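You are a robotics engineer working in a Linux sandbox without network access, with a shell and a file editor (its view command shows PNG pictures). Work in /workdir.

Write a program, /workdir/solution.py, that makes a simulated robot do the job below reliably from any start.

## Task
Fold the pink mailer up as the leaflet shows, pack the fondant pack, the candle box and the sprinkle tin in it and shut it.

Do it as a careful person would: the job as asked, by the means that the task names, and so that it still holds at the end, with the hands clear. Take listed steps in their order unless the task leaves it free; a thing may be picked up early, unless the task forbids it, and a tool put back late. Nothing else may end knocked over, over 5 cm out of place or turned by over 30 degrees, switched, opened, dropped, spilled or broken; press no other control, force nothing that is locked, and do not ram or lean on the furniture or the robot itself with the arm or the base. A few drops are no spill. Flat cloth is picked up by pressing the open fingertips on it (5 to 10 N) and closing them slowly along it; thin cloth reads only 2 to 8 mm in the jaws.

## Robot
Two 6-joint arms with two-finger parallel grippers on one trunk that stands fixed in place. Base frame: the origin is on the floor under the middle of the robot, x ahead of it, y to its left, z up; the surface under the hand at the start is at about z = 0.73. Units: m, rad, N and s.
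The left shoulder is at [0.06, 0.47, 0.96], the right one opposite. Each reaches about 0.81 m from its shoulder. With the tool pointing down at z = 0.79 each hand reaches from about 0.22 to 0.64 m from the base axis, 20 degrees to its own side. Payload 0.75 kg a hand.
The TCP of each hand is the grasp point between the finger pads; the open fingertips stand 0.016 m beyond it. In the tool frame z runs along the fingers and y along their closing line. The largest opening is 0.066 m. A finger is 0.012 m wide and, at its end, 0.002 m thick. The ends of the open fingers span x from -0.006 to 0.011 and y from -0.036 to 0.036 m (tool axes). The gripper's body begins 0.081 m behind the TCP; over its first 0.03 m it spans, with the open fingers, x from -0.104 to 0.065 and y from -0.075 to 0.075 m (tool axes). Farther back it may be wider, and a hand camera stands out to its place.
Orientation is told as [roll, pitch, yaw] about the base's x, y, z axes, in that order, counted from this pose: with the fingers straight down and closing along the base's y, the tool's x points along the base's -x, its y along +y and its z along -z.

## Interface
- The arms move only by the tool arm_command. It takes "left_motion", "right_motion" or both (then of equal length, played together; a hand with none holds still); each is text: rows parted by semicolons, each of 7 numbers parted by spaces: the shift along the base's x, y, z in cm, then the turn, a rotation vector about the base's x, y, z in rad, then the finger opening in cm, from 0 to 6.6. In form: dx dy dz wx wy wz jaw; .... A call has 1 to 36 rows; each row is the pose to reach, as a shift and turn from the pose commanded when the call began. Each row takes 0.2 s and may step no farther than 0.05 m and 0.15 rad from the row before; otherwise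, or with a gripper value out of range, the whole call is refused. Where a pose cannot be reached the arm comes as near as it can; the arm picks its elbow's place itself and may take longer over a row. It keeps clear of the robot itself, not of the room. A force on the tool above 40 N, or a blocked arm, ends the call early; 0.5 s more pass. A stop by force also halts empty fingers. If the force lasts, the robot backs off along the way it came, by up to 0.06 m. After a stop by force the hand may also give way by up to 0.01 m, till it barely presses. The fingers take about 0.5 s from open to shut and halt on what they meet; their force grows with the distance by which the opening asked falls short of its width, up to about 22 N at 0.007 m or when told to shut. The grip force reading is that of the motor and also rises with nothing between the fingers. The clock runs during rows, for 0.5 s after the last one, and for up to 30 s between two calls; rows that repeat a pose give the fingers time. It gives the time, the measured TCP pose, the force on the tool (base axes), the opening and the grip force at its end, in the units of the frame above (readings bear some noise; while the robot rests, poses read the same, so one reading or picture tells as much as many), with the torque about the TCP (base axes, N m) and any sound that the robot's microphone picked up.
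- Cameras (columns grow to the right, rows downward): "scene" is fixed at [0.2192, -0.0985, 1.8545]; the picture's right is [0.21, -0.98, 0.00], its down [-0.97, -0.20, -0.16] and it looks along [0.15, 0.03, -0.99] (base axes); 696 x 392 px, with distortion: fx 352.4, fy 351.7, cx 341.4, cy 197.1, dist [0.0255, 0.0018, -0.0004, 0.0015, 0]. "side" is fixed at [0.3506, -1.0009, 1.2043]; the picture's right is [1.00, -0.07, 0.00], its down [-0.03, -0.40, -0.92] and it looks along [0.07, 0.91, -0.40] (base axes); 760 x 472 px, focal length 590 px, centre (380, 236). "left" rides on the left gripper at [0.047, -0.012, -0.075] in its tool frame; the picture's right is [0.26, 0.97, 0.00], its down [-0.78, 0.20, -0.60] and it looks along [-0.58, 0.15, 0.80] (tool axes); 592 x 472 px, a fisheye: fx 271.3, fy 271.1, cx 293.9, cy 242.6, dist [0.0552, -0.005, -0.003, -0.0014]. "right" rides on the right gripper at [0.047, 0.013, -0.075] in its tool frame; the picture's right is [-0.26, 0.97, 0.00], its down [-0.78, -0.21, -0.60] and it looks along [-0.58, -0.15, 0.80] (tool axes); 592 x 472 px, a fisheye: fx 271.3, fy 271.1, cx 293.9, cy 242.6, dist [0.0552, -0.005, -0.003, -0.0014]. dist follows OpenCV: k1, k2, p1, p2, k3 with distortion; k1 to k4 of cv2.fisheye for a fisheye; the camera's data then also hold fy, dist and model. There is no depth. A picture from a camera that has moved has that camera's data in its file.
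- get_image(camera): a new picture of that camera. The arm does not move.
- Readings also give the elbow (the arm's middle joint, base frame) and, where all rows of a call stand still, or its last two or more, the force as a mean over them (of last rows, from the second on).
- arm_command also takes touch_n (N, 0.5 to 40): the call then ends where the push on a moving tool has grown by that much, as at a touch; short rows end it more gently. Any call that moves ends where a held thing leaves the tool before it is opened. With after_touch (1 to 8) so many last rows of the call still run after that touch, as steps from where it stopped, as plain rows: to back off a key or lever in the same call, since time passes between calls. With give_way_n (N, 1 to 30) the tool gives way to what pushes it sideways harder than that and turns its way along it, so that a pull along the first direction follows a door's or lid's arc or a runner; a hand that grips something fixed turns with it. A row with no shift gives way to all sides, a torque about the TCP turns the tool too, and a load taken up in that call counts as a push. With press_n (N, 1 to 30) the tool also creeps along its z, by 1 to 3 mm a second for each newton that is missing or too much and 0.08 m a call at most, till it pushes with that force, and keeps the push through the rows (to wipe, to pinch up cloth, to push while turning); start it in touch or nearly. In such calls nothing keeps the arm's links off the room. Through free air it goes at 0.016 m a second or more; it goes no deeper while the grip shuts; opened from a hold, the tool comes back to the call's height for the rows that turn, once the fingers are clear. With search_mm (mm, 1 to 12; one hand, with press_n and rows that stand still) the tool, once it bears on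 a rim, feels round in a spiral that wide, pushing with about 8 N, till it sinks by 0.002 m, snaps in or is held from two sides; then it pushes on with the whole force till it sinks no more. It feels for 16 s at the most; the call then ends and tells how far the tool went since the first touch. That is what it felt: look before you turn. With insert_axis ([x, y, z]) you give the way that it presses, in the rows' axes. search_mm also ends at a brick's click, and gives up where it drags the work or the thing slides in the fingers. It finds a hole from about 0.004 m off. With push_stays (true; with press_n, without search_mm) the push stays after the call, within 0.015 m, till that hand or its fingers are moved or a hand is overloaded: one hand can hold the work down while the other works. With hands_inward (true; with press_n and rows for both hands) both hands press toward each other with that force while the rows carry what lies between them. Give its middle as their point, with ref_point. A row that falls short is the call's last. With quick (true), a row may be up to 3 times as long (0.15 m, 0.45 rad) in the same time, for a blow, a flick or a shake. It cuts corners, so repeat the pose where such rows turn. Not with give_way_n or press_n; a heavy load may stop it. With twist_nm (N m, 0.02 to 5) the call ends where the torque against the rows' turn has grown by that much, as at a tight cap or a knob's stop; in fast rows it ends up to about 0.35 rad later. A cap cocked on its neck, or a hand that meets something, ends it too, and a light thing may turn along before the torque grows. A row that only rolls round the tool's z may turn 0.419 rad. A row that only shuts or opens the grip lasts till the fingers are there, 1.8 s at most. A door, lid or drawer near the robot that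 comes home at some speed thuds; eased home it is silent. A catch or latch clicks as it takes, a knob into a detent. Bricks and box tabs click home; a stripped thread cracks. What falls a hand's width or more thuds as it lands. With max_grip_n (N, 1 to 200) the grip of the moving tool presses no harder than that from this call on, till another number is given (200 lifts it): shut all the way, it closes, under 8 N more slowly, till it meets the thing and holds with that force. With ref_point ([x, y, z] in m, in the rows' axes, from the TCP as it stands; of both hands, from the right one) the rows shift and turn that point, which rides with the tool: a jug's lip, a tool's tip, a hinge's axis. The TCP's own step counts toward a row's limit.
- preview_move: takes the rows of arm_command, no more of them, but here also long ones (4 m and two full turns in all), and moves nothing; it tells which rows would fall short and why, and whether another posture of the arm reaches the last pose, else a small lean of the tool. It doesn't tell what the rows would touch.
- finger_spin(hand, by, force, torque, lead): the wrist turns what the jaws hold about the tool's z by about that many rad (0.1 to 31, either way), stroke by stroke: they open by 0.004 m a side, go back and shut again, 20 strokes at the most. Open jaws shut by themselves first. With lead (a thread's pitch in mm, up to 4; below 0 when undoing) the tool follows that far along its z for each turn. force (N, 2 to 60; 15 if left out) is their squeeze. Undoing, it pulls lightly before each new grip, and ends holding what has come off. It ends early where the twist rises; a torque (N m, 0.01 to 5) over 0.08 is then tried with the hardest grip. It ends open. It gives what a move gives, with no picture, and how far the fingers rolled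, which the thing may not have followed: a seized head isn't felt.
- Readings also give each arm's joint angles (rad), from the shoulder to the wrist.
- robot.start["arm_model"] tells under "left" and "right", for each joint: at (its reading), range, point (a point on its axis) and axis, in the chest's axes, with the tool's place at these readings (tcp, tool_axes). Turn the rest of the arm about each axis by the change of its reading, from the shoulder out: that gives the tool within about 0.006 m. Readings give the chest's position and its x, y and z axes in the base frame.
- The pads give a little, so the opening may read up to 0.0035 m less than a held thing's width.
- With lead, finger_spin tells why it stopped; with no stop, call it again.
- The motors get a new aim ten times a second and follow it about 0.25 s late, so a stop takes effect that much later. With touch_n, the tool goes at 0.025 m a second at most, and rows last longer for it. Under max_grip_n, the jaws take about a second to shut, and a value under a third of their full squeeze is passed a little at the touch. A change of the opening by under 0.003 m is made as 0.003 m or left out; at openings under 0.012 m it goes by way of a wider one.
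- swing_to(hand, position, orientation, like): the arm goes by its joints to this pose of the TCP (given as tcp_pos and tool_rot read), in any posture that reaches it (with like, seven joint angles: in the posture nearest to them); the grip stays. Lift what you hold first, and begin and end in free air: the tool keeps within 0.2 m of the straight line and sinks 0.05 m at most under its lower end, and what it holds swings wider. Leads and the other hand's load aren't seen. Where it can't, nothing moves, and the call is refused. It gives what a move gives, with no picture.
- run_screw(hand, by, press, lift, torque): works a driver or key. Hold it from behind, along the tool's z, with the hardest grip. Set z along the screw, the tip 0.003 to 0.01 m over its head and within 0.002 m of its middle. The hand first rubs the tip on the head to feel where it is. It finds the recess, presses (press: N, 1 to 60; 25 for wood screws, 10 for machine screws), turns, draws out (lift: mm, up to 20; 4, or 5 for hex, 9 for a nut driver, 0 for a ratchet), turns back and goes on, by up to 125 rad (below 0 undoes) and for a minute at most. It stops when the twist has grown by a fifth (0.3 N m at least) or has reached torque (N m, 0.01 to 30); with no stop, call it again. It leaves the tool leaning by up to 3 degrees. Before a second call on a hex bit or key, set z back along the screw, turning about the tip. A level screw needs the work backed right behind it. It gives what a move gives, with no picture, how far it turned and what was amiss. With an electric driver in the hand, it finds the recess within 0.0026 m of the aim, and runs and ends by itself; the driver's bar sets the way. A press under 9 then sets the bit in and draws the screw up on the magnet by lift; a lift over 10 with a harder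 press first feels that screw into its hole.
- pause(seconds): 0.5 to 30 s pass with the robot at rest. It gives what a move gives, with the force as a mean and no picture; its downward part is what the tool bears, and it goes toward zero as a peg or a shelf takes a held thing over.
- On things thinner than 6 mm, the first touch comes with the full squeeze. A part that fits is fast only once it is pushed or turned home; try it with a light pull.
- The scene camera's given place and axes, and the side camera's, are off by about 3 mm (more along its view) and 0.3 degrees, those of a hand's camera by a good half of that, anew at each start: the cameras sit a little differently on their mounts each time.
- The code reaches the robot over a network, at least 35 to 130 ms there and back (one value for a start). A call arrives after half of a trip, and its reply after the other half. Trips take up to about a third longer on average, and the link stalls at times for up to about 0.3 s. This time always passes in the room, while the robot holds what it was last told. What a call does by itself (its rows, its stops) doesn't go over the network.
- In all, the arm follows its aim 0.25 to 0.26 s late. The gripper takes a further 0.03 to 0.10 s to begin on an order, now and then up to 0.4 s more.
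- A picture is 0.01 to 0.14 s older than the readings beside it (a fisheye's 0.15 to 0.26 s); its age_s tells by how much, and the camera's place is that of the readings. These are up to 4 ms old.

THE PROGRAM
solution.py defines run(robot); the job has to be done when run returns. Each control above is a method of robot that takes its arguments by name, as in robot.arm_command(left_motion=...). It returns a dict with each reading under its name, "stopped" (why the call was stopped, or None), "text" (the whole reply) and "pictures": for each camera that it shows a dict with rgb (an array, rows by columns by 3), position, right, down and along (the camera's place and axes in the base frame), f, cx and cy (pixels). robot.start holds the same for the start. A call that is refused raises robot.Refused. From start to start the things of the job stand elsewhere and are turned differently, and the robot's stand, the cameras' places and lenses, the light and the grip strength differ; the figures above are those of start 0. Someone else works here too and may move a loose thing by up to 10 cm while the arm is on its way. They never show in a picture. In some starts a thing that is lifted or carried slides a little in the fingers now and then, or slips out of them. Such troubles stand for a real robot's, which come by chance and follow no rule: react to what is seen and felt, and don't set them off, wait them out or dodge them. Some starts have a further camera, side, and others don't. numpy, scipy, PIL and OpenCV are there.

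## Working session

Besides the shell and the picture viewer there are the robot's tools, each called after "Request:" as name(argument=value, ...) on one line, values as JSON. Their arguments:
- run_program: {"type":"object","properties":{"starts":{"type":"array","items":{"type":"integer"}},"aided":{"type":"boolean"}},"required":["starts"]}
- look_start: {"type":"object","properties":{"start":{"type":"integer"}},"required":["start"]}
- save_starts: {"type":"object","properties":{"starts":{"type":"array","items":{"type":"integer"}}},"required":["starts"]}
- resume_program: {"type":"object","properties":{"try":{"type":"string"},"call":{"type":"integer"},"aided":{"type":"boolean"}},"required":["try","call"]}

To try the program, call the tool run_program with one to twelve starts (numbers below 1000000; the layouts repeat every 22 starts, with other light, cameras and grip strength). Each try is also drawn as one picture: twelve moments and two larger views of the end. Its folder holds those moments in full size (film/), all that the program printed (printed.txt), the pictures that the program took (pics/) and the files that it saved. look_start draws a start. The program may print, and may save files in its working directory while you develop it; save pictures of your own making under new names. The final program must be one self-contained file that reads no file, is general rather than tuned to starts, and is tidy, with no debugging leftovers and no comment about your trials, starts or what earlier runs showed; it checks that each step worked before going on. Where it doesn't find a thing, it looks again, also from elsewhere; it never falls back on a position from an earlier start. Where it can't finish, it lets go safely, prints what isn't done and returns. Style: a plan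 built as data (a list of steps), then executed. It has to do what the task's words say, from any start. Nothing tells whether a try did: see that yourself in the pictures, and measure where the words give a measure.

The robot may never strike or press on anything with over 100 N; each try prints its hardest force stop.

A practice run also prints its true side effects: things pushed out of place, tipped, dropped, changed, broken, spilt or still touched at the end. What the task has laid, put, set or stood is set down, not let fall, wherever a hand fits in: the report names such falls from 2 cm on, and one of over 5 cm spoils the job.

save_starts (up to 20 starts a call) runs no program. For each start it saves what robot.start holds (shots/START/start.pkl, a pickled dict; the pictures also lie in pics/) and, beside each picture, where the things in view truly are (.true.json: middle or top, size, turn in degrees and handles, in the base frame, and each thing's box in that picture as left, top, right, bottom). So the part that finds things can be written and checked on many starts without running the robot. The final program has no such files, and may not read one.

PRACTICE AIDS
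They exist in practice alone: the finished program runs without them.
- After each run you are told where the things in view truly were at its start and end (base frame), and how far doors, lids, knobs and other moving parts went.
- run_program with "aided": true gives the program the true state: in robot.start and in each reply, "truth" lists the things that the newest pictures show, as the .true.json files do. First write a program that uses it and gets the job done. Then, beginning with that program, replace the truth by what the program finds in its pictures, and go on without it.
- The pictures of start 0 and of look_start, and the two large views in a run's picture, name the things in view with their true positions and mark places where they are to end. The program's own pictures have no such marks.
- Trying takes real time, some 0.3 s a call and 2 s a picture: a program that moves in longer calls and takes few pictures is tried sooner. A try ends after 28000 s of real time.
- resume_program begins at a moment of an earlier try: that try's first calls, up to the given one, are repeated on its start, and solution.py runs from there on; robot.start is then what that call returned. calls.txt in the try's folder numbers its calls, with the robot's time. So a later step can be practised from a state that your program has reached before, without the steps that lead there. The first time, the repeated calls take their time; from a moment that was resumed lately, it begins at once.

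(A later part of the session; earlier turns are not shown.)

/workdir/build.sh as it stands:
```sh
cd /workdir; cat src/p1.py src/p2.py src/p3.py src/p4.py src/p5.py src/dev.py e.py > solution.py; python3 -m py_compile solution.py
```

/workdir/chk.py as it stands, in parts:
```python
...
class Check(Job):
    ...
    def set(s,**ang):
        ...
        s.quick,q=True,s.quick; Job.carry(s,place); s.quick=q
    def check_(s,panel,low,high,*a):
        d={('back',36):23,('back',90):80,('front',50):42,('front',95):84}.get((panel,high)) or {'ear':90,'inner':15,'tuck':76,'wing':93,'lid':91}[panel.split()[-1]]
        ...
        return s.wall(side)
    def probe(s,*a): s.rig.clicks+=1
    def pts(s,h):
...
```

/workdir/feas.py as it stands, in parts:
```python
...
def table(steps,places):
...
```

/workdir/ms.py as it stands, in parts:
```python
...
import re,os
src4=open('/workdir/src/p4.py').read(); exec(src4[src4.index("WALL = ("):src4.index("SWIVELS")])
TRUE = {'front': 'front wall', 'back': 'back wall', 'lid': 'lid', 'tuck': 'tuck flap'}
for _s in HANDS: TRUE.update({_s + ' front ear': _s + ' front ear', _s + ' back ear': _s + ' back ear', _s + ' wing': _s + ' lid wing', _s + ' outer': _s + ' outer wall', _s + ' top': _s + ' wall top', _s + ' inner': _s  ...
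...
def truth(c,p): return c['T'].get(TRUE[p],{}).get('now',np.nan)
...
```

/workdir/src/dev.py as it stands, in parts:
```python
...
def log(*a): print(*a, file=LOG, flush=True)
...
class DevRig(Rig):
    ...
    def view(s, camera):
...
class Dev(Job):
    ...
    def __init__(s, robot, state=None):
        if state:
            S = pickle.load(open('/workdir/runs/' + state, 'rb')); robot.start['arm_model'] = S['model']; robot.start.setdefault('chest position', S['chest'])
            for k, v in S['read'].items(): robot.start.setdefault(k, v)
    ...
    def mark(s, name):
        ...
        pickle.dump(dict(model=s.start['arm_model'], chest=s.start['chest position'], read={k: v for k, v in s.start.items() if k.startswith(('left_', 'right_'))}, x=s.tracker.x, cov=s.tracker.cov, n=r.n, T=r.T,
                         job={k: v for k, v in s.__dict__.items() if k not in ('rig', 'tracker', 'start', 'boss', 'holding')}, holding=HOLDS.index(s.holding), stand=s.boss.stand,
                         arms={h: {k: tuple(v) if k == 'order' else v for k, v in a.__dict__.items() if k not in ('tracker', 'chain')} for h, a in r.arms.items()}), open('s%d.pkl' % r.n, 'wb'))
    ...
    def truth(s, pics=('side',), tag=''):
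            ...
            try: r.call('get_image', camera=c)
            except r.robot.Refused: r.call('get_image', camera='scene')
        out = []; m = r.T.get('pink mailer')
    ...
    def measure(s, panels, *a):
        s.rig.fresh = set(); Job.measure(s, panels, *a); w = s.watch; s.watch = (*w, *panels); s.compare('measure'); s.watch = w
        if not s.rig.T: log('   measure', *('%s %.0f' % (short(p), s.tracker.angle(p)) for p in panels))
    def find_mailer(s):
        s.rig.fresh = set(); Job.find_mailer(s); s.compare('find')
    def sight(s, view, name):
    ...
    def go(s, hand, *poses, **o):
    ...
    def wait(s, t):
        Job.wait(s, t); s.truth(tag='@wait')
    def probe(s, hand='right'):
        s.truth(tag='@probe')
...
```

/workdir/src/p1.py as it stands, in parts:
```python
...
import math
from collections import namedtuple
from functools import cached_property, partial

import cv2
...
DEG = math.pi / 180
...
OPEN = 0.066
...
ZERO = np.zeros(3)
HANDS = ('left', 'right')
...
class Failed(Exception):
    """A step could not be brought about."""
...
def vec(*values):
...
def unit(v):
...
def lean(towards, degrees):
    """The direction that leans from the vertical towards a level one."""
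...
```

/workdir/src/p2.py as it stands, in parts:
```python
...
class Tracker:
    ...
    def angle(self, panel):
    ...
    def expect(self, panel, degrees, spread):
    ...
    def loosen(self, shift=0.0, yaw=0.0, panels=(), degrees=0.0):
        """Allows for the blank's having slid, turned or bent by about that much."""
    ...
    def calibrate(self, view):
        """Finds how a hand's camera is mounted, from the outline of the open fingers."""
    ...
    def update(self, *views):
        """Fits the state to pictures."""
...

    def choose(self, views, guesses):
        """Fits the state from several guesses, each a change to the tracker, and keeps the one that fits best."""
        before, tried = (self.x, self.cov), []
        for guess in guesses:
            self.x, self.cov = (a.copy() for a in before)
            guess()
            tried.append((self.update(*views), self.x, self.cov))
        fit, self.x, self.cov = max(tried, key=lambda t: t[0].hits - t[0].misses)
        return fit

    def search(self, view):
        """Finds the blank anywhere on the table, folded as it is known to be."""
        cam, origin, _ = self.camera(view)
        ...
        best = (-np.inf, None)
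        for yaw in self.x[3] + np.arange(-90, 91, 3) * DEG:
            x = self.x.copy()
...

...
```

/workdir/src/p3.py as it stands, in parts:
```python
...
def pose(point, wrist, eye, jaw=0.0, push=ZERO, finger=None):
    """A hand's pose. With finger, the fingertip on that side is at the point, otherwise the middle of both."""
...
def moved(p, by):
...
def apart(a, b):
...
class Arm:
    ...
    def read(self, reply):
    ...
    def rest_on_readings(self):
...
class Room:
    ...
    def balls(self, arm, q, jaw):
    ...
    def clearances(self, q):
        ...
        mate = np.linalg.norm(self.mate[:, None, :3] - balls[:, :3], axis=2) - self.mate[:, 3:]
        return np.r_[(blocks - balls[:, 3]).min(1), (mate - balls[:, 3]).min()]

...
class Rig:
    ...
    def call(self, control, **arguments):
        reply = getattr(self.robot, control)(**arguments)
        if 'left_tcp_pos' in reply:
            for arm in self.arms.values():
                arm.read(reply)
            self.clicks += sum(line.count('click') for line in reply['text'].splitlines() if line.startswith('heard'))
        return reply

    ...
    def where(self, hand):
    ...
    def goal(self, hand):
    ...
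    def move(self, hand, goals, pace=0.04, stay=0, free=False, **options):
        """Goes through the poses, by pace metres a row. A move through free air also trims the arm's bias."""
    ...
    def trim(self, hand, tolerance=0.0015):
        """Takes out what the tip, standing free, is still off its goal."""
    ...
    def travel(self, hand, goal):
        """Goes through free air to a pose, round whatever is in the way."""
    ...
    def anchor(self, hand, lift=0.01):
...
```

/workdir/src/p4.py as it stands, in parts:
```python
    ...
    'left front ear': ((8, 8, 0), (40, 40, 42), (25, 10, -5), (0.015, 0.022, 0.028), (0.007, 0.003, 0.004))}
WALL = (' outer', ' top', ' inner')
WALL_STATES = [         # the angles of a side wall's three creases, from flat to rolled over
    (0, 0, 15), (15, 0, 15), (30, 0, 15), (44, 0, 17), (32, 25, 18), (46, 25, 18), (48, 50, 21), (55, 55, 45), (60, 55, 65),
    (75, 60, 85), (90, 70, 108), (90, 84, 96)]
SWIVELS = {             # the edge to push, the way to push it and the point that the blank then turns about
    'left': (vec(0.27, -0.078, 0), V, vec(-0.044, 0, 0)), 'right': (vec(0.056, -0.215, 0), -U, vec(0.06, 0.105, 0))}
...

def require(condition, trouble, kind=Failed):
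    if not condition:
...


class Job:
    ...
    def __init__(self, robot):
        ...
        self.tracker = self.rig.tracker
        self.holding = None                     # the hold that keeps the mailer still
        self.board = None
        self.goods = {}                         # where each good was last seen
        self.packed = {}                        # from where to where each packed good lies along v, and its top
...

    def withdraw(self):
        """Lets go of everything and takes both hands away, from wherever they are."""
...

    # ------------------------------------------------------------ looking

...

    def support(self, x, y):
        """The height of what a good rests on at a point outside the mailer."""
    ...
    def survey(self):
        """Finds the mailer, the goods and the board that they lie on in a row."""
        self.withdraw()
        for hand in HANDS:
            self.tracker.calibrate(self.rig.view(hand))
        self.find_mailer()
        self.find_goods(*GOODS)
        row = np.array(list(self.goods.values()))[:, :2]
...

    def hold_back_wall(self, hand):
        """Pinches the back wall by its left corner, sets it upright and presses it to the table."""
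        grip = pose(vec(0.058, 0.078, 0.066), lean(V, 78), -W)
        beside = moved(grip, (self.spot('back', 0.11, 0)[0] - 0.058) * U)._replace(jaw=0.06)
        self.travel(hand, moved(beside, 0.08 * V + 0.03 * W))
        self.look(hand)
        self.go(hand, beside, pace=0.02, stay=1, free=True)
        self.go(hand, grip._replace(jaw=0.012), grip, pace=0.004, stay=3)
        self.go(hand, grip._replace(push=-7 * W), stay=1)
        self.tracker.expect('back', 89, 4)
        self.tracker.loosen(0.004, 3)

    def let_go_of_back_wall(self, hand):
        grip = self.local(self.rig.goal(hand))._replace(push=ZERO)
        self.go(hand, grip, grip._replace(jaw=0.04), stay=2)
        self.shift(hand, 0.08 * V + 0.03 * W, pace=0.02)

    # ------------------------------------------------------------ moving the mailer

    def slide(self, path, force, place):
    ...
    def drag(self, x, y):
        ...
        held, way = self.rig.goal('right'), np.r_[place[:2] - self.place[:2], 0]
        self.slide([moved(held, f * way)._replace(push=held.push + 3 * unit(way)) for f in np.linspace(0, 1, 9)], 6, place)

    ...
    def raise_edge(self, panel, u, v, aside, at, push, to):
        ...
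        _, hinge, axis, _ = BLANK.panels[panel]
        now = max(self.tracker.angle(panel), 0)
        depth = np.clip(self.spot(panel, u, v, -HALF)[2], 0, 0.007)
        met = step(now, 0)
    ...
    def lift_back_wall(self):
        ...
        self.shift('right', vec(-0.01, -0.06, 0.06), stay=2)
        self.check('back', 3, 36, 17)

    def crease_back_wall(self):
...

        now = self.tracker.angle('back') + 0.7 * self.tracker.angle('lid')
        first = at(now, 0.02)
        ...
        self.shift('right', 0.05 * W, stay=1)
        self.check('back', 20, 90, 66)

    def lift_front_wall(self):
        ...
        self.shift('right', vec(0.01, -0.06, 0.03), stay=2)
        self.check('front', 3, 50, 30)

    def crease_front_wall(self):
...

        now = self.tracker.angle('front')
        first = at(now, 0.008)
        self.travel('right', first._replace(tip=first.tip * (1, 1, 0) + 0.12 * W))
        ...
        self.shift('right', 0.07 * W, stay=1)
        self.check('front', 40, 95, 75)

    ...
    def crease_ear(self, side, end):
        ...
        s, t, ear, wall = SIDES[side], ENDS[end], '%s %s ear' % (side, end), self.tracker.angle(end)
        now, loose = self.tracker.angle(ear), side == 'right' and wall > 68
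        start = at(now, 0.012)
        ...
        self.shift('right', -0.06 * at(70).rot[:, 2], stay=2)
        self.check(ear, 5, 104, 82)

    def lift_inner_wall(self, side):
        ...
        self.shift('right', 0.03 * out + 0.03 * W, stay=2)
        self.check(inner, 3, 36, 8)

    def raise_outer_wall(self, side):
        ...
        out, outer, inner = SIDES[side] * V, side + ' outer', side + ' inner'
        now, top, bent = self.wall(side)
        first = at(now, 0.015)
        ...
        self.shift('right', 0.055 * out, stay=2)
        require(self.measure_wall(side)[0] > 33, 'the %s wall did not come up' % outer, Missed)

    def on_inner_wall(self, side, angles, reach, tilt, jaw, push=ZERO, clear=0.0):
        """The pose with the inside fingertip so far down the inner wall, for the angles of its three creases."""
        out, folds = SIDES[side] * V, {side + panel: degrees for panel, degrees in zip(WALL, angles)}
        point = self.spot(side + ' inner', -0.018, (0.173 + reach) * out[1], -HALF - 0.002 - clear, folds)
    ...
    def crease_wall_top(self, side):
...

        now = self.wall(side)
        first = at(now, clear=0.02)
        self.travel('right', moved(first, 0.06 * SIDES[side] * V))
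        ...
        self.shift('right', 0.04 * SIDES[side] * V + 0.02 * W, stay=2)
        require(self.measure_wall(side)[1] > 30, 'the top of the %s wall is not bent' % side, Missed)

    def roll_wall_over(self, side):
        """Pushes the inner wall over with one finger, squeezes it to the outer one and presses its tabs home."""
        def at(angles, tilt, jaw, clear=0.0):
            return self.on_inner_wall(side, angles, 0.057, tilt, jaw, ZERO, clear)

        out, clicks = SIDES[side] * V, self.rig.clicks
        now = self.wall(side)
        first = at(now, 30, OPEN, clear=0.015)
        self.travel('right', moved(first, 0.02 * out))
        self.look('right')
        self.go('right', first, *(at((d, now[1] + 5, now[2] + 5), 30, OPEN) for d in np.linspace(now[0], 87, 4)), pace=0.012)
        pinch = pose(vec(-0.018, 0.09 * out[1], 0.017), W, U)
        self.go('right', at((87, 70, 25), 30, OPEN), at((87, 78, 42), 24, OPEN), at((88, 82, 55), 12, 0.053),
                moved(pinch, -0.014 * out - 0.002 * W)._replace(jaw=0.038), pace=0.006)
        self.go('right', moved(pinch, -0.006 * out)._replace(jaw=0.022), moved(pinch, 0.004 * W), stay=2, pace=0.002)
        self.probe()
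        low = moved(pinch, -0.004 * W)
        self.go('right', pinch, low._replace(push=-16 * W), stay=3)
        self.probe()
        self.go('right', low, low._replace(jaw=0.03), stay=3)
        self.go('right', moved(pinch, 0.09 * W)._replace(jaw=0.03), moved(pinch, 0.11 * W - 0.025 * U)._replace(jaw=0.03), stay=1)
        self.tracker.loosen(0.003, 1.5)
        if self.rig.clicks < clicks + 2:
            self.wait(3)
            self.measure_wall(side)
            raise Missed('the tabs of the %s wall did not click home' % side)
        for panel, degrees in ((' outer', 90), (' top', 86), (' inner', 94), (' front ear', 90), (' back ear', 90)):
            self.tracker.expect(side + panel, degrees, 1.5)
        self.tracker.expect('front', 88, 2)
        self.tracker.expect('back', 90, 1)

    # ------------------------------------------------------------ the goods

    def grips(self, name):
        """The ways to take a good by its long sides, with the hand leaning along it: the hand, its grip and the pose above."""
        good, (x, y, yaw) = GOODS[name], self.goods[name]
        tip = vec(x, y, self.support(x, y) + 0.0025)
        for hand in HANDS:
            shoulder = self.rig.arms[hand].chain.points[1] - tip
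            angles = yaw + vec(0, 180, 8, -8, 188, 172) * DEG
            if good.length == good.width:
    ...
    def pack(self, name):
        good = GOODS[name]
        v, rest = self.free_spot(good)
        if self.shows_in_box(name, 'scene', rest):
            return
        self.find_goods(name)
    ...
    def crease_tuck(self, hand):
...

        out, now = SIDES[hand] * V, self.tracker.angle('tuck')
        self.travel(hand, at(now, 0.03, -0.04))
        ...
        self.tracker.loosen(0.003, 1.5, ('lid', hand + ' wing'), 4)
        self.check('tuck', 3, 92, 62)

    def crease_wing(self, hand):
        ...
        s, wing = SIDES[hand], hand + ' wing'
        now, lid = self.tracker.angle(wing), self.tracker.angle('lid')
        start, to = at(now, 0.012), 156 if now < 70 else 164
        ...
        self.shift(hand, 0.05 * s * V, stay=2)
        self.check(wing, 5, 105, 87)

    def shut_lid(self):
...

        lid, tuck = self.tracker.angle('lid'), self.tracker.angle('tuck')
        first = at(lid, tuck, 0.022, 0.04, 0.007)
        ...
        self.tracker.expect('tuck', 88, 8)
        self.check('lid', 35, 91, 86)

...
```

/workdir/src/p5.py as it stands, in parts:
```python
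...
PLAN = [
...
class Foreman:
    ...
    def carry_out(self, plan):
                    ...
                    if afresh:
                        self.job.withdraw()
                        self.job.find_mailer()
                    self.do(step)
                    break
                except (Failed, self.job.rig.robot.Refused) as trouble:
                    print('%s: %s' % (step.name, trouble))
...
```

```bash
cd /workdir && cp -r src src_ctx8 && python3 - <<'E'
import re
def sub(f,a,b,n=1):
    s=open(f).read(); assert s.count(a)>=1,(f,a); assert n!=1 or s.count(a)==1,(f,a,s.count(a)); open(f,'w').write(s.replace(a,b))
def between(f,a,b,new):
    s=open(f).read(); i=s.index(a); k=s.index(b,i); open(f,'w').write(s[:i]+new+s[k:])
P2,P3,P4,P5='src/p2.py','src/p3.py','src/p4.py','src/p5.py'
sub('src/p1.py',"from collections import namedtuple\n","from collections import namedtuple\nfrom contextlib import suppress\n")
between(P2,"    def choose(","    def search(",'''    def choose(self, views, guesses):
        """Fits the state from several guesses, each a change to the tracker. Keeps the first unless another is plainly better."""
        before, tried = (self.x, self.cov), []
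        for guess in guesses:
            self.x, self.cov = (a.copy() for a in before)
            guess()
            fit = self.update(*views)
            tried.append((sum(map(self.explained, views)) - fit.misses + 18 * (not tried), fit, self.x, self.cov))
        _, fit, self.x, self.cov = max(tried, key=lambda t: t[0])
        return fit

''')
sub(P2,"def search(self, view):","def search(self, view, swing=45):")
sub(P2,"folded as it is known to be.","folded as it is known to be and turned by up to swing degrees.")
sub(P2,"np.arange(-90, 91, 3)","np.arange(-swing, swing + 1, 3)")
# rig
sub(P3,"        reply = getattr(self.robot, control)(**arguments)\n","        try:\n            reply = getattr(self.robot, control)(**arguments)\n        except self.robot.Refused as refusal:\n            raise Failed('%s was refused: %s' % (control, refusal)) from None\n")
sub(P3,"(mate - balls[:, 3]).min()]","(mate - balls[:, 3]).min() - 0.03]")
# job
between(P4,"    def withdraw(","    # ------------------------------------------------------------ looking",'''    def back_out(self, hand):
        """Lets go of anything and draws the hand back along its fingers."""
        arm = self.rig.arms[hand]
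        arm.rest_on_readings()
        with suppress(Failed):
            self.rig.anchor(hand, 0.002)
        if self.carried and hand == self.carried[0]:
            self.put_back()
        p = self.rig.goal(hand)._replace(jaw=max(arm.gap, 0.028))
        if p.tip[2] < 0.92:
            self.rig.move(hand, [p] * 3 + [moved(p, 0.02 * W - 0.075 * p.rot[:, 2])], pace=0.015, max_grip_n=200)

    def withdraw(self):
        """Takes both hands away from wherever they are, the one that holds the mailer last."""
        hands = sorted(HANDS, key=lambda hand: self.holding is not None and hand == self.holding.hand)
        self.holding = None
        for hand in hands * 3:
            with suppress(Failed):
                if apart(self.rig.where(hand), PARKED[hand])[0] > 0.03:
                    with suppress(Failed):
                        self.back_out(hand)
                    self.park(hand)
                    self.rig.anchor(hand, 0.002)

    def recover(self):
        """After trouble, takes the hands away and sees anew where the mailer is and how it is folded."""
        self.withdraw()
        self.find_mailer()
        for panels in (['back'], self.at_work):
            states = WALL_STATES if len(panels) > 1 else np.arange(0, 105, 13)[:, None]
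            self.tracker.loosen(0.005, 3)
            self.measure(panels, [[self.tracker.angle(panel) for panel in panels], *states])

''')
sub(P4,"        self.holding = None                     # the hold that keeps the mailer still\n","        self.holding = None                     # the hold that keeps the mailer still\n        self.at_work = ['back']                 # the creases that were last worked on\n")
between(P4,"    def find_mailer(","    def support(",'''    def find_mailer(self, swing=45):
        """Finds the mailer afresh, with the hands parked."""
        views = [self.rig.view(camera) for camera in ('scene', *HANDS)]
        for lookout in (None, *LOOKOUTS):
            if lookout:
                self.rig.travel('left', lookout)
                views[:2] = self.rig.view('scene'), self.rig.view('left')
            self.tracker.search(views[0], swing)
            fit = self.tracker.update(views[0])
            if fit.hits > max(40, fit.misses):
                self.tracker.update(*views[1:])
                return
        raise Failed('the mailer is not to be seen')

    def look(self, *cameras):
        """Takes in new pictures. If they fit badly, the mailer is sought anew, and has to be about where it was."""
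        def search():
            self.tracker.search(scene)
            self.tracker.update(scene)

        views, before, state = [self.rig.view(camera) for camera in cameras], self.place, (self.tracker.x, self.tracker.cov)
        fit = self.tracker.update(*views)
        if fit.misses > max(fit.hits, 20):
            self.tracker.x, self.tracker.cov = state
            scene = self.rig.view('scene')
            self.tracker.choose([scene, *views], [lambda: None, search])
            require(np.all(abs(self.place - before) < (0.015, 0.015, 6 * DEG)), 'the mailer is not where it was')
            fit = self.tracker.update(*views)
            require(not self.holding or fit.misses < max(2 * fit.hits, 20), 'the mailer is not folded as it should be')
        return fit

    def bending(self, *panels):
        """Notes that creases are about to be worked on, and gives their angles."""
        self.at_work = panels
        return vec(*map(self.tracker.angle, panels))

    def measure(self, panels, states):
        """Looks how far creases are bent, which may be about as in any of the states, the likeliest first."""
        def assume(state):
            for panel, degrees in zip(panels, state):
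                self.tracker.expect(panel, degrees, 5)

        self.tracker.choose([self.rig.view(camera) for camera in (*HANDS, 'scene')], [partial(assume, state) for state in states])
        return vec(*map(self.tracker.angle, panels))

    def check(self, panel, expected, enough, kind=Missed):
        """Measures a crease that should have come to rest at about the expected angle, and sees that it is bent enough."""
        degrees, = self.measure([panel], np.r_[expected, np.arange(expected + 12, 0, -12)][:, None])
        require(degrees > enough, 'the %s crease is at only %.0f degrees' % (panel, degrees), kind)

    def measure_wall(self, side, expected):
        return self.measure(wall_creases(side), [expected, *WALL_STATES])

''')
sub(P4,"WALL = (' outer', ' top', ' inner')\n","")
between(P4,"WALL_STATES = [","SWIVELS",'''WALL_STATES = [         # the angles of a side wall's three creases, from flat to rolled over
    (0, 0, 15), (15, 0, 15), (30, 0, 15), (44, 0, 17), (32, 25, 18), (46, 25, 18), (48, 48, 21), (55, 55, 45), (60, 55, 65),
    (75, 60, 85), (90, 76, 104)]
''')
sub(P4,"def require(",'''def wall_creases(side):
    return [side + panel for panel in (' outer', ' top', ' inner')]


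def require(''')
sub(P4,"        self.withdraw()\n        for hand in HANDS:\n            self.tracker.calibrate(self.rig.view(hand))\n        self.find_mailer()\n","        self.withdraw()\n        for hand in HANDS:\n            self.tracker.calibrate(self.rig.view(hand))\n        self.find_mailer(180)\n")
between(P4,"    def hold_back_wall(","    def let_go_of_back_wall",'''    def hold_back_wall(self, hand):
        """Pinches the back wall by its left corner, sets it upright and presses it to the table."""
        def astride(v, w):
            return moved(grip, vec(w / math.tan(self.tracker.angle('back') * DEG), v, w) - grip.tip * (0, 1, 1))._replace(jaw=OPEN)

        grip = pose(vec(0.058, 0.078, 0.066), lean(V, 78), -W)
        self.travel(hand, astride(0.165, 0.086))
        self.look(hand)
        self.go(hand, astride(0.165, 0.086), astride(0.078, 0.066), pace=0.02, stay=1, free=True)
        self.go(hand, grip._replace(jaw=0.012), grip, pace=0.004, stay=3)
        self.go(hand, grip._replace(push=-7 * W), stay=1)
        self.tracker.loosen(0.004, 3)
        self.check('back', 90, 83, Failed)

''')
sub(P4,"        self.shift(hand, 0.08 * V + 0.03 * W, pace=0.02)\n","        self.shift(hand, 0.08 * V + 0.03 * W, pace=0.02)\n        if self.tracker.angle('right outer') < 80:\n            self.tracker.expect('back', 78, 5)\n")
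sub(P4,"held.push + 3 * unit(way)","held.push + 5 * unit(way)")
sub(P4,"        now = max(self.tracker.angle(panel), 0)\n","        now = max(*self.bending(panel), 0)\n")
sub(P4,"self.check('back', 3, 36, 17)","self.check('back', 24, 17)")
sub(P4,"now = self.tracker.angle('back') + 0.7 * self.tracker.angle('lid')","now = self.bending('back')[0] + 0.7 * self.tracker.angle('lid')")
sub(P4,"self.check('back', 20, 90, 66)","self.check('back', 78, 66)")
sub(P4,"self.check('front', 3, 50, 30)","self.check('front', 42, 30)")
sub(P4,"        now = self.tracker.angle('front')\n","        now, = self.bending('front')\n")
sub(P4,"self.check('front', 40, 95, 75)","self.check('front', 85, 75)")
sub(P4,"now, loose = self.tracker.angle(ear), side","now, loose = self.bending(ear)[0], side")
sub(P4,"self.check(ear, 5, 104, 82)","self.check(ear, 93, 80)")
sub(P4,"self.check(inner, 3, 36, 8)","self.check(inner, 17, 8)")
sub(P4,"now, top, bent = self.wall(side)","now, top, bent = self.bending(*wall_creases(side))")
sub(P4,"require(self.measure_wall(side)[0] > 33,","require(self.measure_wall(side, (44, top, bent + 2))[0] > 33,")
sub(P4,"{side + panel: degrees for panel, degrees in zip(WALL, angles)}","dict(zip(wall_creases(side), angles))")
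sub(P4,"        now = self.wall(side)\n        first = at(now, clear=0.02)","        now = self.bending(*wall_creases(side))\n        first = at(now, clear=0.02)")
sub(P4,"require(self.measure_wall(side)[1] > 30,","require(self.measure_wall(side, (48, 48, 21))[1:].sum() > 52,")
between(P4,"    def roll_wall_over(","    # ------------------------------------------------------------ the goods",'''    def roll_wall_over(self, side):
        """Pushes the inner wall over with one finger, squeezes it to the outer one and presses its tabs home."""
        def at(angles, clear=0.0):
            reach, tilt, jaw = (np.interp(sum(angles), (182, 207, 225, 270), row) for row in
                                ((0.047, 0.051, 0.057, 0.057), (30, 24, 12, 0), (OPEN, OPEN, 0.057, 0.046)))
            return self.on_inner_wall(side, angles, reach, tilt, jaw, ZERO, clear)

        out, clicks = SIDES[side] * V, self.rig.clicks
        now = self.bending(*wall_creases(side))
        first = at(now, 0.015)
        self.travel('right', moved(first, -ramp(now.sum(), (160, 0.025), (240, 0.08)) * first.rot[:, 2]))
        self.look('right')
        rising = [(d, now[1] + 5, now[2] + 5) for d in np.linspace(now[0], 87, 4)] if now[1:].sum() < 110 else []
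        self.go('right', first, *map(at, rising), pace=0.012)
        pinch = pose(vec(-0.018, 0.09 * out[1], 0.017), W, U)
        rolling = [a for a in ((87, 70, 25), (87, 78, 42), (88, 82, 55)) if sum(a[1:]) > now[1:].sum() + 10]
        self.go('right', *map(at, rolling), moved(pinch, -0.012 * out - 0.002 * W)._replace(jaw=0.042), pace=0.006)
        self.go('right', moved(pinch, -0.005 * out)._replace(jaw=0.024), moved(pinch, 0.004 * W), stay=2, pace=0.002)
        self.probe()
        low = moved(pinch, -0.004 * W)
        self.go('right', pinch, low._replace(push=-16 * W), stay=3)
        self.probe()
        self.go('right', low, stay=1)
        ridge = pose(self.local(self.rig.where('right')).tip * (1, 1, 0) + 0.077 * W - 0.0015 * out, W, U, 0.004)
        above = moved(ridge, 0.018 * W)
        self.go('right', low._replace(jaw=0.03), stay=3)
        self.go('right', above._replace(jaw=0.03), stay=1, free=True)
        if self.rig.clicks < clicks + 2:
            self.go('right', above, moved(ridge, 0.007 * W), pace=0.004, stay=2)
            self.rig.trim('right')
            self.go('right', ridge, ridge._replace(push=-22 * W), pace=0.004, stay=3)
            self.probe()
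            self.go('right', ridge, above)
        self.shift('right', vec(-0.025, 0, 0.03), stay=1)
        self.tracker.loosen(0.003, 1.5)
        self.wait(2)
        require(self.measure_wall(side, (90, 84, 96)).sum() > 235, 'the %s wall sprang open again' % side, Missed)
        require(self.rig.clicks > clicks, 'the tabs of the %s wall did not click home' % side, Missed)
        for panel, degrees in ((' outer', 90), (' top', 86), (' inner', 94), (' front ear', 90), (' back ear', 90)):
            self.tracker.expect(side + panel, degrees, 1.5)
        self.tracker.expect('front', 88, 2)
        self.tracker.expect('back', 90, 1)

''')
sub(P4,"        v, rest = self.free_spot(good)\n","        v, rest = self.free_spot(good)\n        self.park(*HANDS)\n")
sub(P4,"out, now = SIDES[hand] * V, self.tracker.angle('tuck')","out, now = SIDES[hand] * V, self.bending('tuck')[0]")
sub(P4,"self.check('tuck', 3, 92, 62)","self.check('tuck', 77, 62)")
sub(P4,"now, lid = self.tracker.angle(wing), self","now, lid = self.bending(wing)[0], self")
sub(P4,"self.check(wing, 5, 105, 87)","self.check(wing, 94, 84)")
sub(P4,"lid, tuck = self.tracker.angle('lid'), self","lid, tuck = self.bending('lid')[0], self")
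sub(P4,"self.check('lid', 35, 91, 86)","self.check('lid', 90, 86)")
sub(P5,"                        self.job.withdraw()\n                        self.job.find_mailer()\n","                        self.job.recover()\n")
sub(P5,"except (Failed, self.job.rig.robot.Refused) as trouble","except Failed as trouble")
# dev
D='src/dev.py'
sub(D,"except r.robot.Refused:","except Failed:")
sub(D,"Job.measure(s, panels, *a); w =","got = Job.measure(s, panels, *a); w =")
sub(D,"s.tracker.angle(p)) for p in panels))\n","s.tracker.angle(p)) for p in panels))\n        return got\n")
sub(D,"def find_mailer(s):\n        s.rig.fresh = set(); Job.find_mailer(s)","def find_mailer(s, *a):\n        s.rig.fresh = set(); Job.find_mailer(s, *a)")
sub(D,"        if state:\n            S = pickle","""        if isinstance(state, (list, tuple)):
            def when(p): return [float(l.split()[1]) for l in open('/workdir/runs/' + p.split('/')[0] + '/calls.txt') if l.split()[0] == p.split('/s')[1][:-4]][0]
            state = min(state, key=lambda p: abs(when(p) - robot.start['time_s'])); log('from', state)
        s.source = state
        if state:
            S = pickle""")
sub(D,"'boss', 'holding')}","'boss', 'holding', 'source')}")
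C='chk.py'
between(C,"    def check_(","    def probe",'''    def measure(s,panels,states):
        for p,d in zip(panels,states[0]): s.tracker.expect(p,d,1)
        return vec(*states[0])
''')
sub(C,"def find_mailer(s):","def find_mailer(s,*a):")
sub(C,"def probe(s,*a): s.rig.clicks+=1","def wait(s,t): s.rig.clicks+=2")
sub('ms.py','src4.index("WALL = (")','src4.index("WALL_STATES = [")')
sub('ms.py',"TRUE = {","WALL=(' outer',' top',' inner')\nTRUE = {")
E
grep -n "self.wall(" src/*.py; export OMP_NUM_THREADS=1 OPENBLAS_NUM_THREADS=1; time N=17 python3 c3.py f 2 2>&1 | tail -42 | cut -c1-250
```

```text
   raise_edge:362 r back/tip 5; left back ear/tip -1; left wing/tip 1
   crease_back_wall:391 r tuck/finger -1 @24
 > front wall [ 398. -270.   -2.] gap 100
   slide:271 r lid/eye -1
   raise_edge:362 r front/tip -0
 > right ears [ 400. -270.   10.] gap 131
   crease_ear:443 r right back ear/finger 3 @0; right wing/d405 2 @124
   crease_ear:446 r right wing/d405 6 @135
   crease_ear:443 r right front ear/finger -1 @0
 > right wall [ 400. -270.   35.] gap 153
   raise_edge:362 r right inner/tip -0
   raise_outer_wall:481 r right inner/tip 4
   hold_back_wall:255 l left wing/finger -1; back/tip -1; lid/tip 2; left back ear/tip -0; left wing/tip -1; left back ear/finger -0
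   hold_back_wall:256 l left back ear/finger 2
   crease_wall_top:499 r right inner/finger 2 @44
   crease_wall_top:501 r right inner/finger -1 @44
   roll_wall_over:527 r right outer/tip 6; right inner/tip -1; right outer/finger 1; right top/finger 2
   roll_wall_over:528 r right outer/finger 1; right top/finger -0; right inner/finger -0; right front ear/tip -1; right outer/tip -1
   roll_wall_over:531 r right front ear/tip -1; right back ear/finger 4; right outer/tip -1; right top/finger -0; right inner/finger -1
   roll_wall_over:533 r right front ear/tip -1; right back ear/finger 4; right outer/tip -1; right top/finger -0; right inner/finger -1
   roll_wall_over:536 r right inner/finger -1
   roll_wall_over:537 r right inner/tip -1
   roll_wall_over:541 r right outer/tip 2; right top/tip 0; right inner/tip 2
   roll_wall_over:543 r right outer/tip 2; right top/tip 0; right inner/tip 2
 > left side [ 360. -210.  193.] gap 196
   let_go_of_back_wall:262 l back/tip -0; lid/tip 2; left back ear/finger -0; left wing/finger 2
   press_on:228 l right front ear/tip 2; right outer/tip 3; right top/tip -1; right inner/tip -1
   crease_ear:443 r table 8 @152; left back ear/finger 6 @0; left top/rail 5 @152; left inner/rail 6 @152; left outer/rail 5 @152
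   crease_ear:446 r table 8 @152; left front ear/eye 4 @152; left outer/rail 5 @152; left top/rail 5 @152; left inner/rail 5 @152
   crease_ear:443 r left front ear/finger -1 @13; front/finger 4 @152
   raise_edge:362 r left inner/tip -0
   raise_outer_wall:481 r left inner/tip 4
   crease_wall_top:499 r left inner/finger 2 @44
   crease_wall_top:501 r left inner/finger -1 @44
   roll_wall_over:527 r tuck/forearm 3; left outer/tip 6; left inner/tip -1; left outer/finger 1; left top/finger 2
   roll_wall_over:528 r tuck/forearm 9; left outer/finger 1; left top/finger -0; left inner/finger -0; left front ear/tip -1; left outer/tip -1
   roll_wall_over:531 r tuck/forearm 10; left front ear/tip -1; left back ear/finger 4; left outer/tip -1; left top/finger -0; left inner/finger -1
   roll_wall_over:533 r tuck/forearm 10; left front ear/tip -1; left back ear/finger 4; left outer/tip -1; left top/finger -0; left inner/finger -1
   roll_wall_over:536 r tuck/forearm 10; left inner/finger -1
   roll_wall_over:537 r tuck/forearm 14; left inner/tip -1
   roll_wall_over:541 r left outer/tip 2; left top/tip 0; left inner/tip 2
   roll_wall_over:543 r left outer/tip 2; left top/tip 0; left inner/tip 2
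real	0m15.805s
user	0m15.529s
sys	0m0.193s
```

```bash
cd /workdir && cat > e.py <<'E'
TODO = {'052_start2/s279.pkl': (10, 11), '052_start21/s220.pkl': (9, 11), '052_start6/s500.pkl': (21, 24), '052_start13/s417.pkl': (17, 24)}
STATE = list(TODO)
def script(j):
    j.boss.most = 3; a, b = TODO[j.source]; j.rig.verbose = a < 12
    log('undone', [s.name for s in j.boss.carry_out(PLAN[a:b])]); j.withdraw(); j.truth(('side', 'scene'))
E
sh build.sh; for s in 2/279 21/220 6/500 13/417; do grep "^${s#*/} " runs/052_start${s%/*}/calls.txt; done
```

```text
279 555.6 s get_image
220 463.0 s get_image
500 1055.9 s get_image
417 832.9 s get_image
```

Request:
resume_program(try="052_start2", call=279, aided=true)

```text
start 2: the program ran to its end; ended at 615 s after 38 calls; force stops 0; side effects: none; picture: runs/053_start2/film.png
truly, at the start (base frame, m): pink mailer middle [0.278, -0.087, 0.731], turned -104.0 degrees; fondant pack middle [0.436, 0.239, 0.746], turned -142.0 degrees; pink mailer inside top [0.282, -0.088, 0.733], turned -104.0 degrees; candle box middle [0.498, 0.173, 0.746], turned -133.0 degrees; sprinkle tin middle [0.375, 0.305, 0.746], turned -137.0 degrees; goods board middle [0.436, 0.239, 0.734], turned -137.0 degrees; pink mailer left back ear middle [0.399, 0.003, 0.731], turned to 0.0 degrees (shut 90.0, open 0.0); pink mailer back wall middle [0.371, -0.111, 0.731], turned to -0.0 degrees (shut 90.0, open 0.0); pink mailer left outer wall middle [0.311, 0.039, 0.731], turned to -0.0 degrees (shut 90.0, open 0.0); pink mailer left wall top middle [0.321, 0.078, 0.731], turned to 0.0 degrees (shut 90.0, open 0.0); pink mailer left lid wing middle [0.489, -0.028, 0.731], turned to 0.0 degrees (shut 90.0, open 0.0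); pink mailer lid middle [0.462, -0.134, 0.731], turned to -0.0 degrees (shut 90.0, open 0.0); pink mailer left inner wall middle [0.33, 0.116, 0.731], turned to 0.0 degrees (shut 90.0, open 0.0); pink mailer left front ear middle [0.216, 0.049, 0.731], turned to -0.0 degrees (shut 90.0, open 0.0); pink mailer front wall middle [0.186, -0.063, 0.731], turned to 0.0 degrees (shut 90.0, open 0.0); pink mailer right back ear middle [0.341, -0.223, 0.731], turned to 0.0 degrees (shut 90.0, open 0.0)
truly, at the end (base frame, m): pink mailer middle [0.398, -0.278, 0.731], turned -55.0 degrees; fondant pack middle [0.436, 0.239, 0.746], turned -142.0 degrees; pink mailer inside top [0.401, -0.276, 0.733], turned -55.0 degrees; candle box middle [0.498, 0.173, 0.746], turned -133.0 degrees; sprinkle tin middle [0.375, 0.305, 0.746], turned -137.0 degrees; pink mailer right front ear middle [0.422, -0.371, 0.768], turned to 89.7 degrees (shut 90.0, open 0.0); goods board middle [0.436, 0.239, 0.734], turned -137.0 degrees; pink mailer right wall top middle [0.45, -0.351, 0.805], turned to 80.7 degrees (shut 90.0, open 0.0); pink mailer front wall middle [0.348, -0.313, 0.768], turned to 88.0 degrees (shut 90.0, open 0.0); pink mailer right inner wall middle [0.448, -0.348, 0.77], turned to 98.6 degrees (shut 90.0, open 0.0); pink mailer right outer wall middle [0.452, -0.354, 0.768], turned to 89.7 degrees (shut 90.0, open 0.0); pink mailer right lid wing middle [0.507, -0.334, 0.862], turned to 0.1 degrees (shut 90.0, open 0.0); pink mailer tuck flap middle [0.441, -0.247, 0.952], turned to 0.8 degrees (shut 90.0, open 0.0); pink mailer right back ear middle [0.476, -0.333, 0.766], turned to 89.5 degrees (shut 90.0, open 0.0); pink mailer lid middle [0.444, -0.245, 0.862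], turned to 1.3 degrees (shut 90.0, open 0.0); pink mailer left front ear middle [0.28, -0.219, 0.767], turned to -3.2 degrees (shut 90.0, open 0.0)
truly, parts that move: pink mailer left back ear turns from 90 (shut) to 0 (open) degrees: 0 at the start, -6.1 to 5.5 on the way, -0.8 at the end; pink mailer back wall turns from 90 (shut) to 0 (open) degrees: -0 at the start, -0 to 138.7 on the way, 90.4 at the end; pink mailer left outer wall turns from 90 (shut) to 0 (open) degrees: -0 at the start, -0.2 to 0.3 on the way, 0.1 at the end; pink mailer left wall top turns from 90 (shut) to 0 (open) degrees: 0 at the start, -0.3 to 0.5 on the way, 0.4 at the end; pink mailer left lid wing turns from 90 (shut) to 0 (open) degrees: 0 at the start, -2.4 to 1.2 on the way, 1.2 at the end; pink mailer lid turns from 90 (shut) to 0 (open) degrees: -0 at the start, -0.1 to 9.1 on the way, 1.3 at the end; pink mailer left inner wall turns from 90 (shut) to 0 (open) degrees: 0 at the start, 0 to 0.4 on the way, 0.1 at the end; pink mailer left front ear turns from 90 (shut) to 0 (open) degrees: -0 at the start, -15.9 to 0.7 on the way, -3.2 at the end
```

Request:
resume_program(try="052_start6", call=500, aided=true)

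```text
start 6: the program ran to its end; ended at 1351 s after 160 calls; force stops 3, the hardest at 48 N; side effects: kit box left roll is still touched; picture: runs/054_start6/film.png
truly, at the start (base frame, m): pink mailer middle [0.339, -0.312, 0.731], turned -89.0 degrees; fondant pack middle [0.538, 0.056, 0.746], turned 172.0 degrees; pink mailer inside top [0.343, -0.312, 0.733], turned -89.0 degrees; candle box middle [0.534, -0.034, 0.746], turned -179.0 degrees; sprinkle tin middle [0.542, 0.146, 0.746], turned 177.0 degrees; pink mailer back wall middle [0.435, -0.311, 0.731], turned to -0.0 degrees (shut 90.0, open 0.0); pink mailer right back ear middle [0.435, -0.427, 0.731], turned to 0.0 degrees (shut 90.0, open 0.0); pink mailer right outer wall middle [0.342, -0.442, 0.731], turned to -0.0 degrees (shut 90.0, open 0.0); pink mailer lid middle [0.529, -0.309, 0.731], turned to -0.0 degrees (shut 90.0, open 0.0); pink mailer left inner wall middle [0.336, -0.103, 0.731], turned to 0.0 degrees (shut 90.0, open 0.0); pink mailer right lid wing middle [0.53, -0.418, 0.731], turned to 0.0 degrees (shut 90.0, open 0.0); pink mailer left back ear middle [0.431, -0.194, 0.731], turned to 0.0 degrees (shut 90.0, open 0.0); pink mailer right wall top middle [0.342, -0.482, 0.731], turned to 0.0 degrees (shut 90.0, open 0.0); pink mailer front wall middle [0.244, -0.314, 0.731], turned to 0.0 degrees (shut 90.0, open 0.0); pink mailer left wall top middle [0.336, -0.142, 0.731], turned to 0.0 degrees (shut 90.0, open 0.0); pink mailer left outer wall middle [0.337, -0.182, 0.731], turned to -0.0 degrees (shut 90.0, open 0.0)
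truly, at the end (base frame, m): pink mailer middle [0.334, -0.179, 0.732], turned -100.0 degrees; pink mailer left wall top middle [0.35, -0.09, 0.804], turned to 94.8 degrees (shut 90.0, open 0.0); pink mailer left lid wing middle [0.343, -0.098, 0.808], turned to 93.0 degrees (shut 90.0, open 0.0); pink mailer left outer wall middle [0.35, -0.087, 0.768], turned to 89.6 degrees (shut 90.0, open 0.0); pink mailer left inner wall middle [0.349, -0.094, 0.768], turned to 84.6 degrees (shut 90.0, open 0.0); pink mailer lid middle [0.341, -0.18, 0.832], turned to 60.5 degrees (shut 90.0, open 0.0); pink mailer tuck flap middle [0.285, -0.17, 0.827], turned to 106.6 degrees (shut 90.0, open 0.0); pink mailer front wall middle [0.275, -0.168, 0.768], turned to 89.4 degrees (shut 90.0, open 0.0); pink mailer back wall middle [0.391, -0.189, 0.768], turned to 90.9 degrees (shut 90.0, open 0.0); pink mailer right lid wing middle [0.324, -0.288, 0.835], turned to -6.5 degrees (shut 90.0, open 0.0); pink mailer right wall top middle [0.318, -0.268, 0.804], turned to 94.8 degrees (shut 90.0, open 0.0); pink mailer right inner wall middle [0.319, -0.264, 0.768], turned to 84.6 degrees (shut 90.0, open 0.0); pink mailer right front ear middle [0.286, -0.262, 0.767], turned to 89.5 degrees (shut 90.0, open 0.0); pink mailer right outer wall middle [0.318, -0.271, 0.768], turned to 89.7 degrees (shut 90.0, open 0.0); goods board middle [0.541, 0.054, 0.734], turned 177.0 degrees
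truly, parts that move: pink mailer back wall turns from 90 (shut) to 0 (open) degrees: -0 at the start, -0 to 137.8 on the way, 90.9 at the end; pink mailer right back ear turns from 90 (shut) to 0 (open) degrees: 0 at the start, -1 to 156.1 on the way, 89.5 at the end; pink mailer right outer wall turns from 90 (shut) to 0 (open) degrees: -0 at the start, -0 to 90.4 on the way, 89.7 at the end; pink mailer lid turns from 90 (shut) to 0 (open) degrees: -0 at the start, -3.3 to 81.8 on the way, 60.5 at the end; pink mailer left inner wall turns from 90 (shut) to 0 (open) degrees: 0 at the start, 0 to 110.7 on the way, 84.6 at the end; pink mailer right lid wing turns from 90 (shut) to 0 (open) degrees: 0 at the start, -21.1 to 51.5 on the way, -6.5 at the end; pink mailer left back ear turns from 90 (shut) to 0 (open) degrees: 0 at the start, -4.7 to 157.8 on the way, 89.5 at the end; pink mailer right wall top turns from 90 (shut) to 0 (open) degrees: 0 at the start, -1.2 to 95 on the way, 94.8 at the end
shut the lid: the mailer is not where it was
shut the lid: the right arm stopped short (stopped in row 11 (right hand): the force on the tool passed its limit at 40 N (the readings are from after the stop); the commanded pose is now the measured one)
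shut the lid: the right arm stopped short (stopped in row 11 (right hand): the force on the tool passed its limit at 48 N (the readings are from after the stop); the commanded pose is now the measured one)
```

```bash
cd /workdir; python3 sm.py 053; python3 sm.py 054
```

```text
# 053_start2
from 052_start2/s279.pkl; 
10 s279: look r@281 152/12 rfe 100/88; r [-15 -78 76.] err [ 2.5 -2.9 .3] F [ 8 -6 -4.] gap 65.9 grip .1; r [-14 -77 16.] err [3.9 1.1 1.2] F [ 3 -1 3.] gap 41.8 grip .6; r [-17 -90 19.] err [ .8 -.5 -2.5] F [ 2 0 -8.] gap 8.2 grip 33.0; P (.397 -.277 35) front=85 back=90 rfe=90 rbe=90 ro=90 rt=70 ri=110; r [-17 -90 19.] err [ .8 -.5 -2.5] F [ 2 0 -8.] gap 8.2 grip 33.0; r [-16 -91 17.] err [ 2.1 -.9 4.4] F [-5 2 32.] gap 8.2 grip 33.6; r [-16 -91 17.] err [ 2.1 -.9 4.4] F [-5 2 32.] gap 8.2 grip 33.6; r [-14 -91 86.] err [ 2 -1.1 2.3] F [ 1 -2 4.] gap 4.4 grip .1; TEXT 295 heard: click, click; r [-16 -88 77.] err [-.3 .9 -.1] F [-3 0 3.] gap 4.4 grip .3; P rt=81 ri=99; r [-16 -88 77.] err [-.3 .9 -.1] F [-3 0 3.] gap 4.4 grip .3; m@303 ro 90/90 rt 84/81 ri 96/99; undone []; 
end s317:
# 054_start6
from 052_start6/s50.pkl; 
21 s500: W (.332 -.174 -7) lbe=90 lw=156 lt=81 li=99 rfe=90 rbe=90 ro=90 rt=95 ri=85; m@510 lw 91/93; T front=89 lw=93 lo=90; 
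22 s511: W (.328 -.172 -8 tilt 3) back=91 lid=6 tuck=79 rw=52 cand IN[ 7 30 15.] yaw 180 tilt 3 fond IN[ 10 -29 18.] yaw 180 tilt 3 spri IN[19 4 33.] yaw 174 tilt 3; m@527 [26.5 -3.4 14 ] rw 94/28; T (.303 -.173 -20) lid=2 rw=28 cand IN[ 5 30 11.] yaw 180 tilt 0 fond IN[ 10 -30 11.] yaw 180 tilt 0 spri IN[17 2 28.] yaw 174 tilt 0; 
23 s528: FAILED@532 the mailer is not where it was ['shut_lid:1502', 'look:1745', 'look:931']; find@544 rw 92/28; m@547 back 90/91 rw 91/28; m@550 lid 2/2 rw 90/28; 
23 s550: carry [ 335 -175 353.]; T (.332 -.175 -8) tuck=83 lfe=90 cand IN[ 6 30 11.] yaw 180 tilt 0 fond IN[ 10 -30 11.] yaw 180 tilt 0 spri IN[18 3 28.] yaw 175 tilt 0; look l@563 102/46 rw 90/28; look r@567 79/17 rw 90/28; P lid=16 tuck=134 lt=95; FORCE 572 [([-1, 2, 24.]), ([20, -5, 33.])]; P (.317 -.176 -12 tilt 1) tuck=144 cand IN[ 7 30 12.] yaw 180 tilt 1 fond IN[ 11 -29 12.] yaw 180 tilt 1 spri IN[19 3 29.] yaw 175 tilt 1; TEXT 574 stopped in row 11 (right hand): the force on the tool passed its limit at 40 N (the readings are from after the stop); the commanded pose is now the md on; FAILED@574 the right arm stopped short (stopped in row 11 (right hand): the force on the tool passed its limit at 40 N ['shut_lid:1510']; T (.315 -.176 -12) lid=8 tuck=85 cand IN[ 6 30 11.] yaw 180 tilt 0 fond IN[ 10 -29 11.] yaw 180 tilt 0; find@587 tuck 80/73 rw 90/28; m@590 tuck 80/73 rw 90/28; m@593 lid 0/4 tuck 80/73 rw 90/28; 
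23 s593: carry [ 335 -175 353.]; T (.339 -.179 -8) lid=2 li=86 cand IN[ 6 30 11.] yaw 180 tilt 0 fond IN[ 11 -30 11.] yaw 180 tilt 0 spri IN[18 3 28.] yaw 175 tilt 0; look l@606 110/61 rw 90/28; look r@610 95/20 rw 90/28; P lid=31 tuck=126 rw=21; P lid=52 rw=1; TEXT 616 stopped in row 11 (right hand): the force on the tool passed its limit at 48 N (the readings are from after the stop); the commanded pose is now the md on; FAILED@616 the right arm stopped short (stopped in row 11 (right hand): the force on the tool passed its limit at 48 N ['shut_lid:1510']; T tuck=90; find@629 [-12.5 1.8 -.5] lid 3/30 rw 90/9; m@632 lid 3/30 rw 90/9; m@635 lid 3/30 rw 89/9; 
23 s635: look l@638 50/70 lid 3/30 rw 90/9; look r@642 88/67 lid 3/30 rw 89/9; P (.334 -.179 -10) tuck=110 cand IN[ 7 31 12.] yaw 180 tilt 0; P lid=68 lw=101 rw=-11; FORCE 650 [([ 0, 0, 21.]), ([-3, -8, 39.])]; TEXT 651 stopped (right hand): the force on the tool passed its limit at 40 N; W lid=82 tuck=97 lw=124 rw=-21; W lid=61 tuck=107 lw=93 rw=-7; m@658 lid 59/61 rw 89/-7; FAILED@658 the lid crease is at only 59 degrees ['shut_lid:1516', 'check:953']; STOP;
```

```bash
cd /workdir; python3 pk.py 054_start6 505 535; python3 pk.py 054_start6 2 0.9 518: 522 528 527 2>&1 | tail -1
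```

```text
505si 508le 509ri 510sc 511si 515le 519ri 522si 525le 526ri 527sc 528si 531ri 532sc 533si 534sc
KeyError: 518
```

```bash
cd /workdir && python3 pk.py 054_start6 3 0.75 511: 522 528 515 519 526
```

```text
(no output)
```

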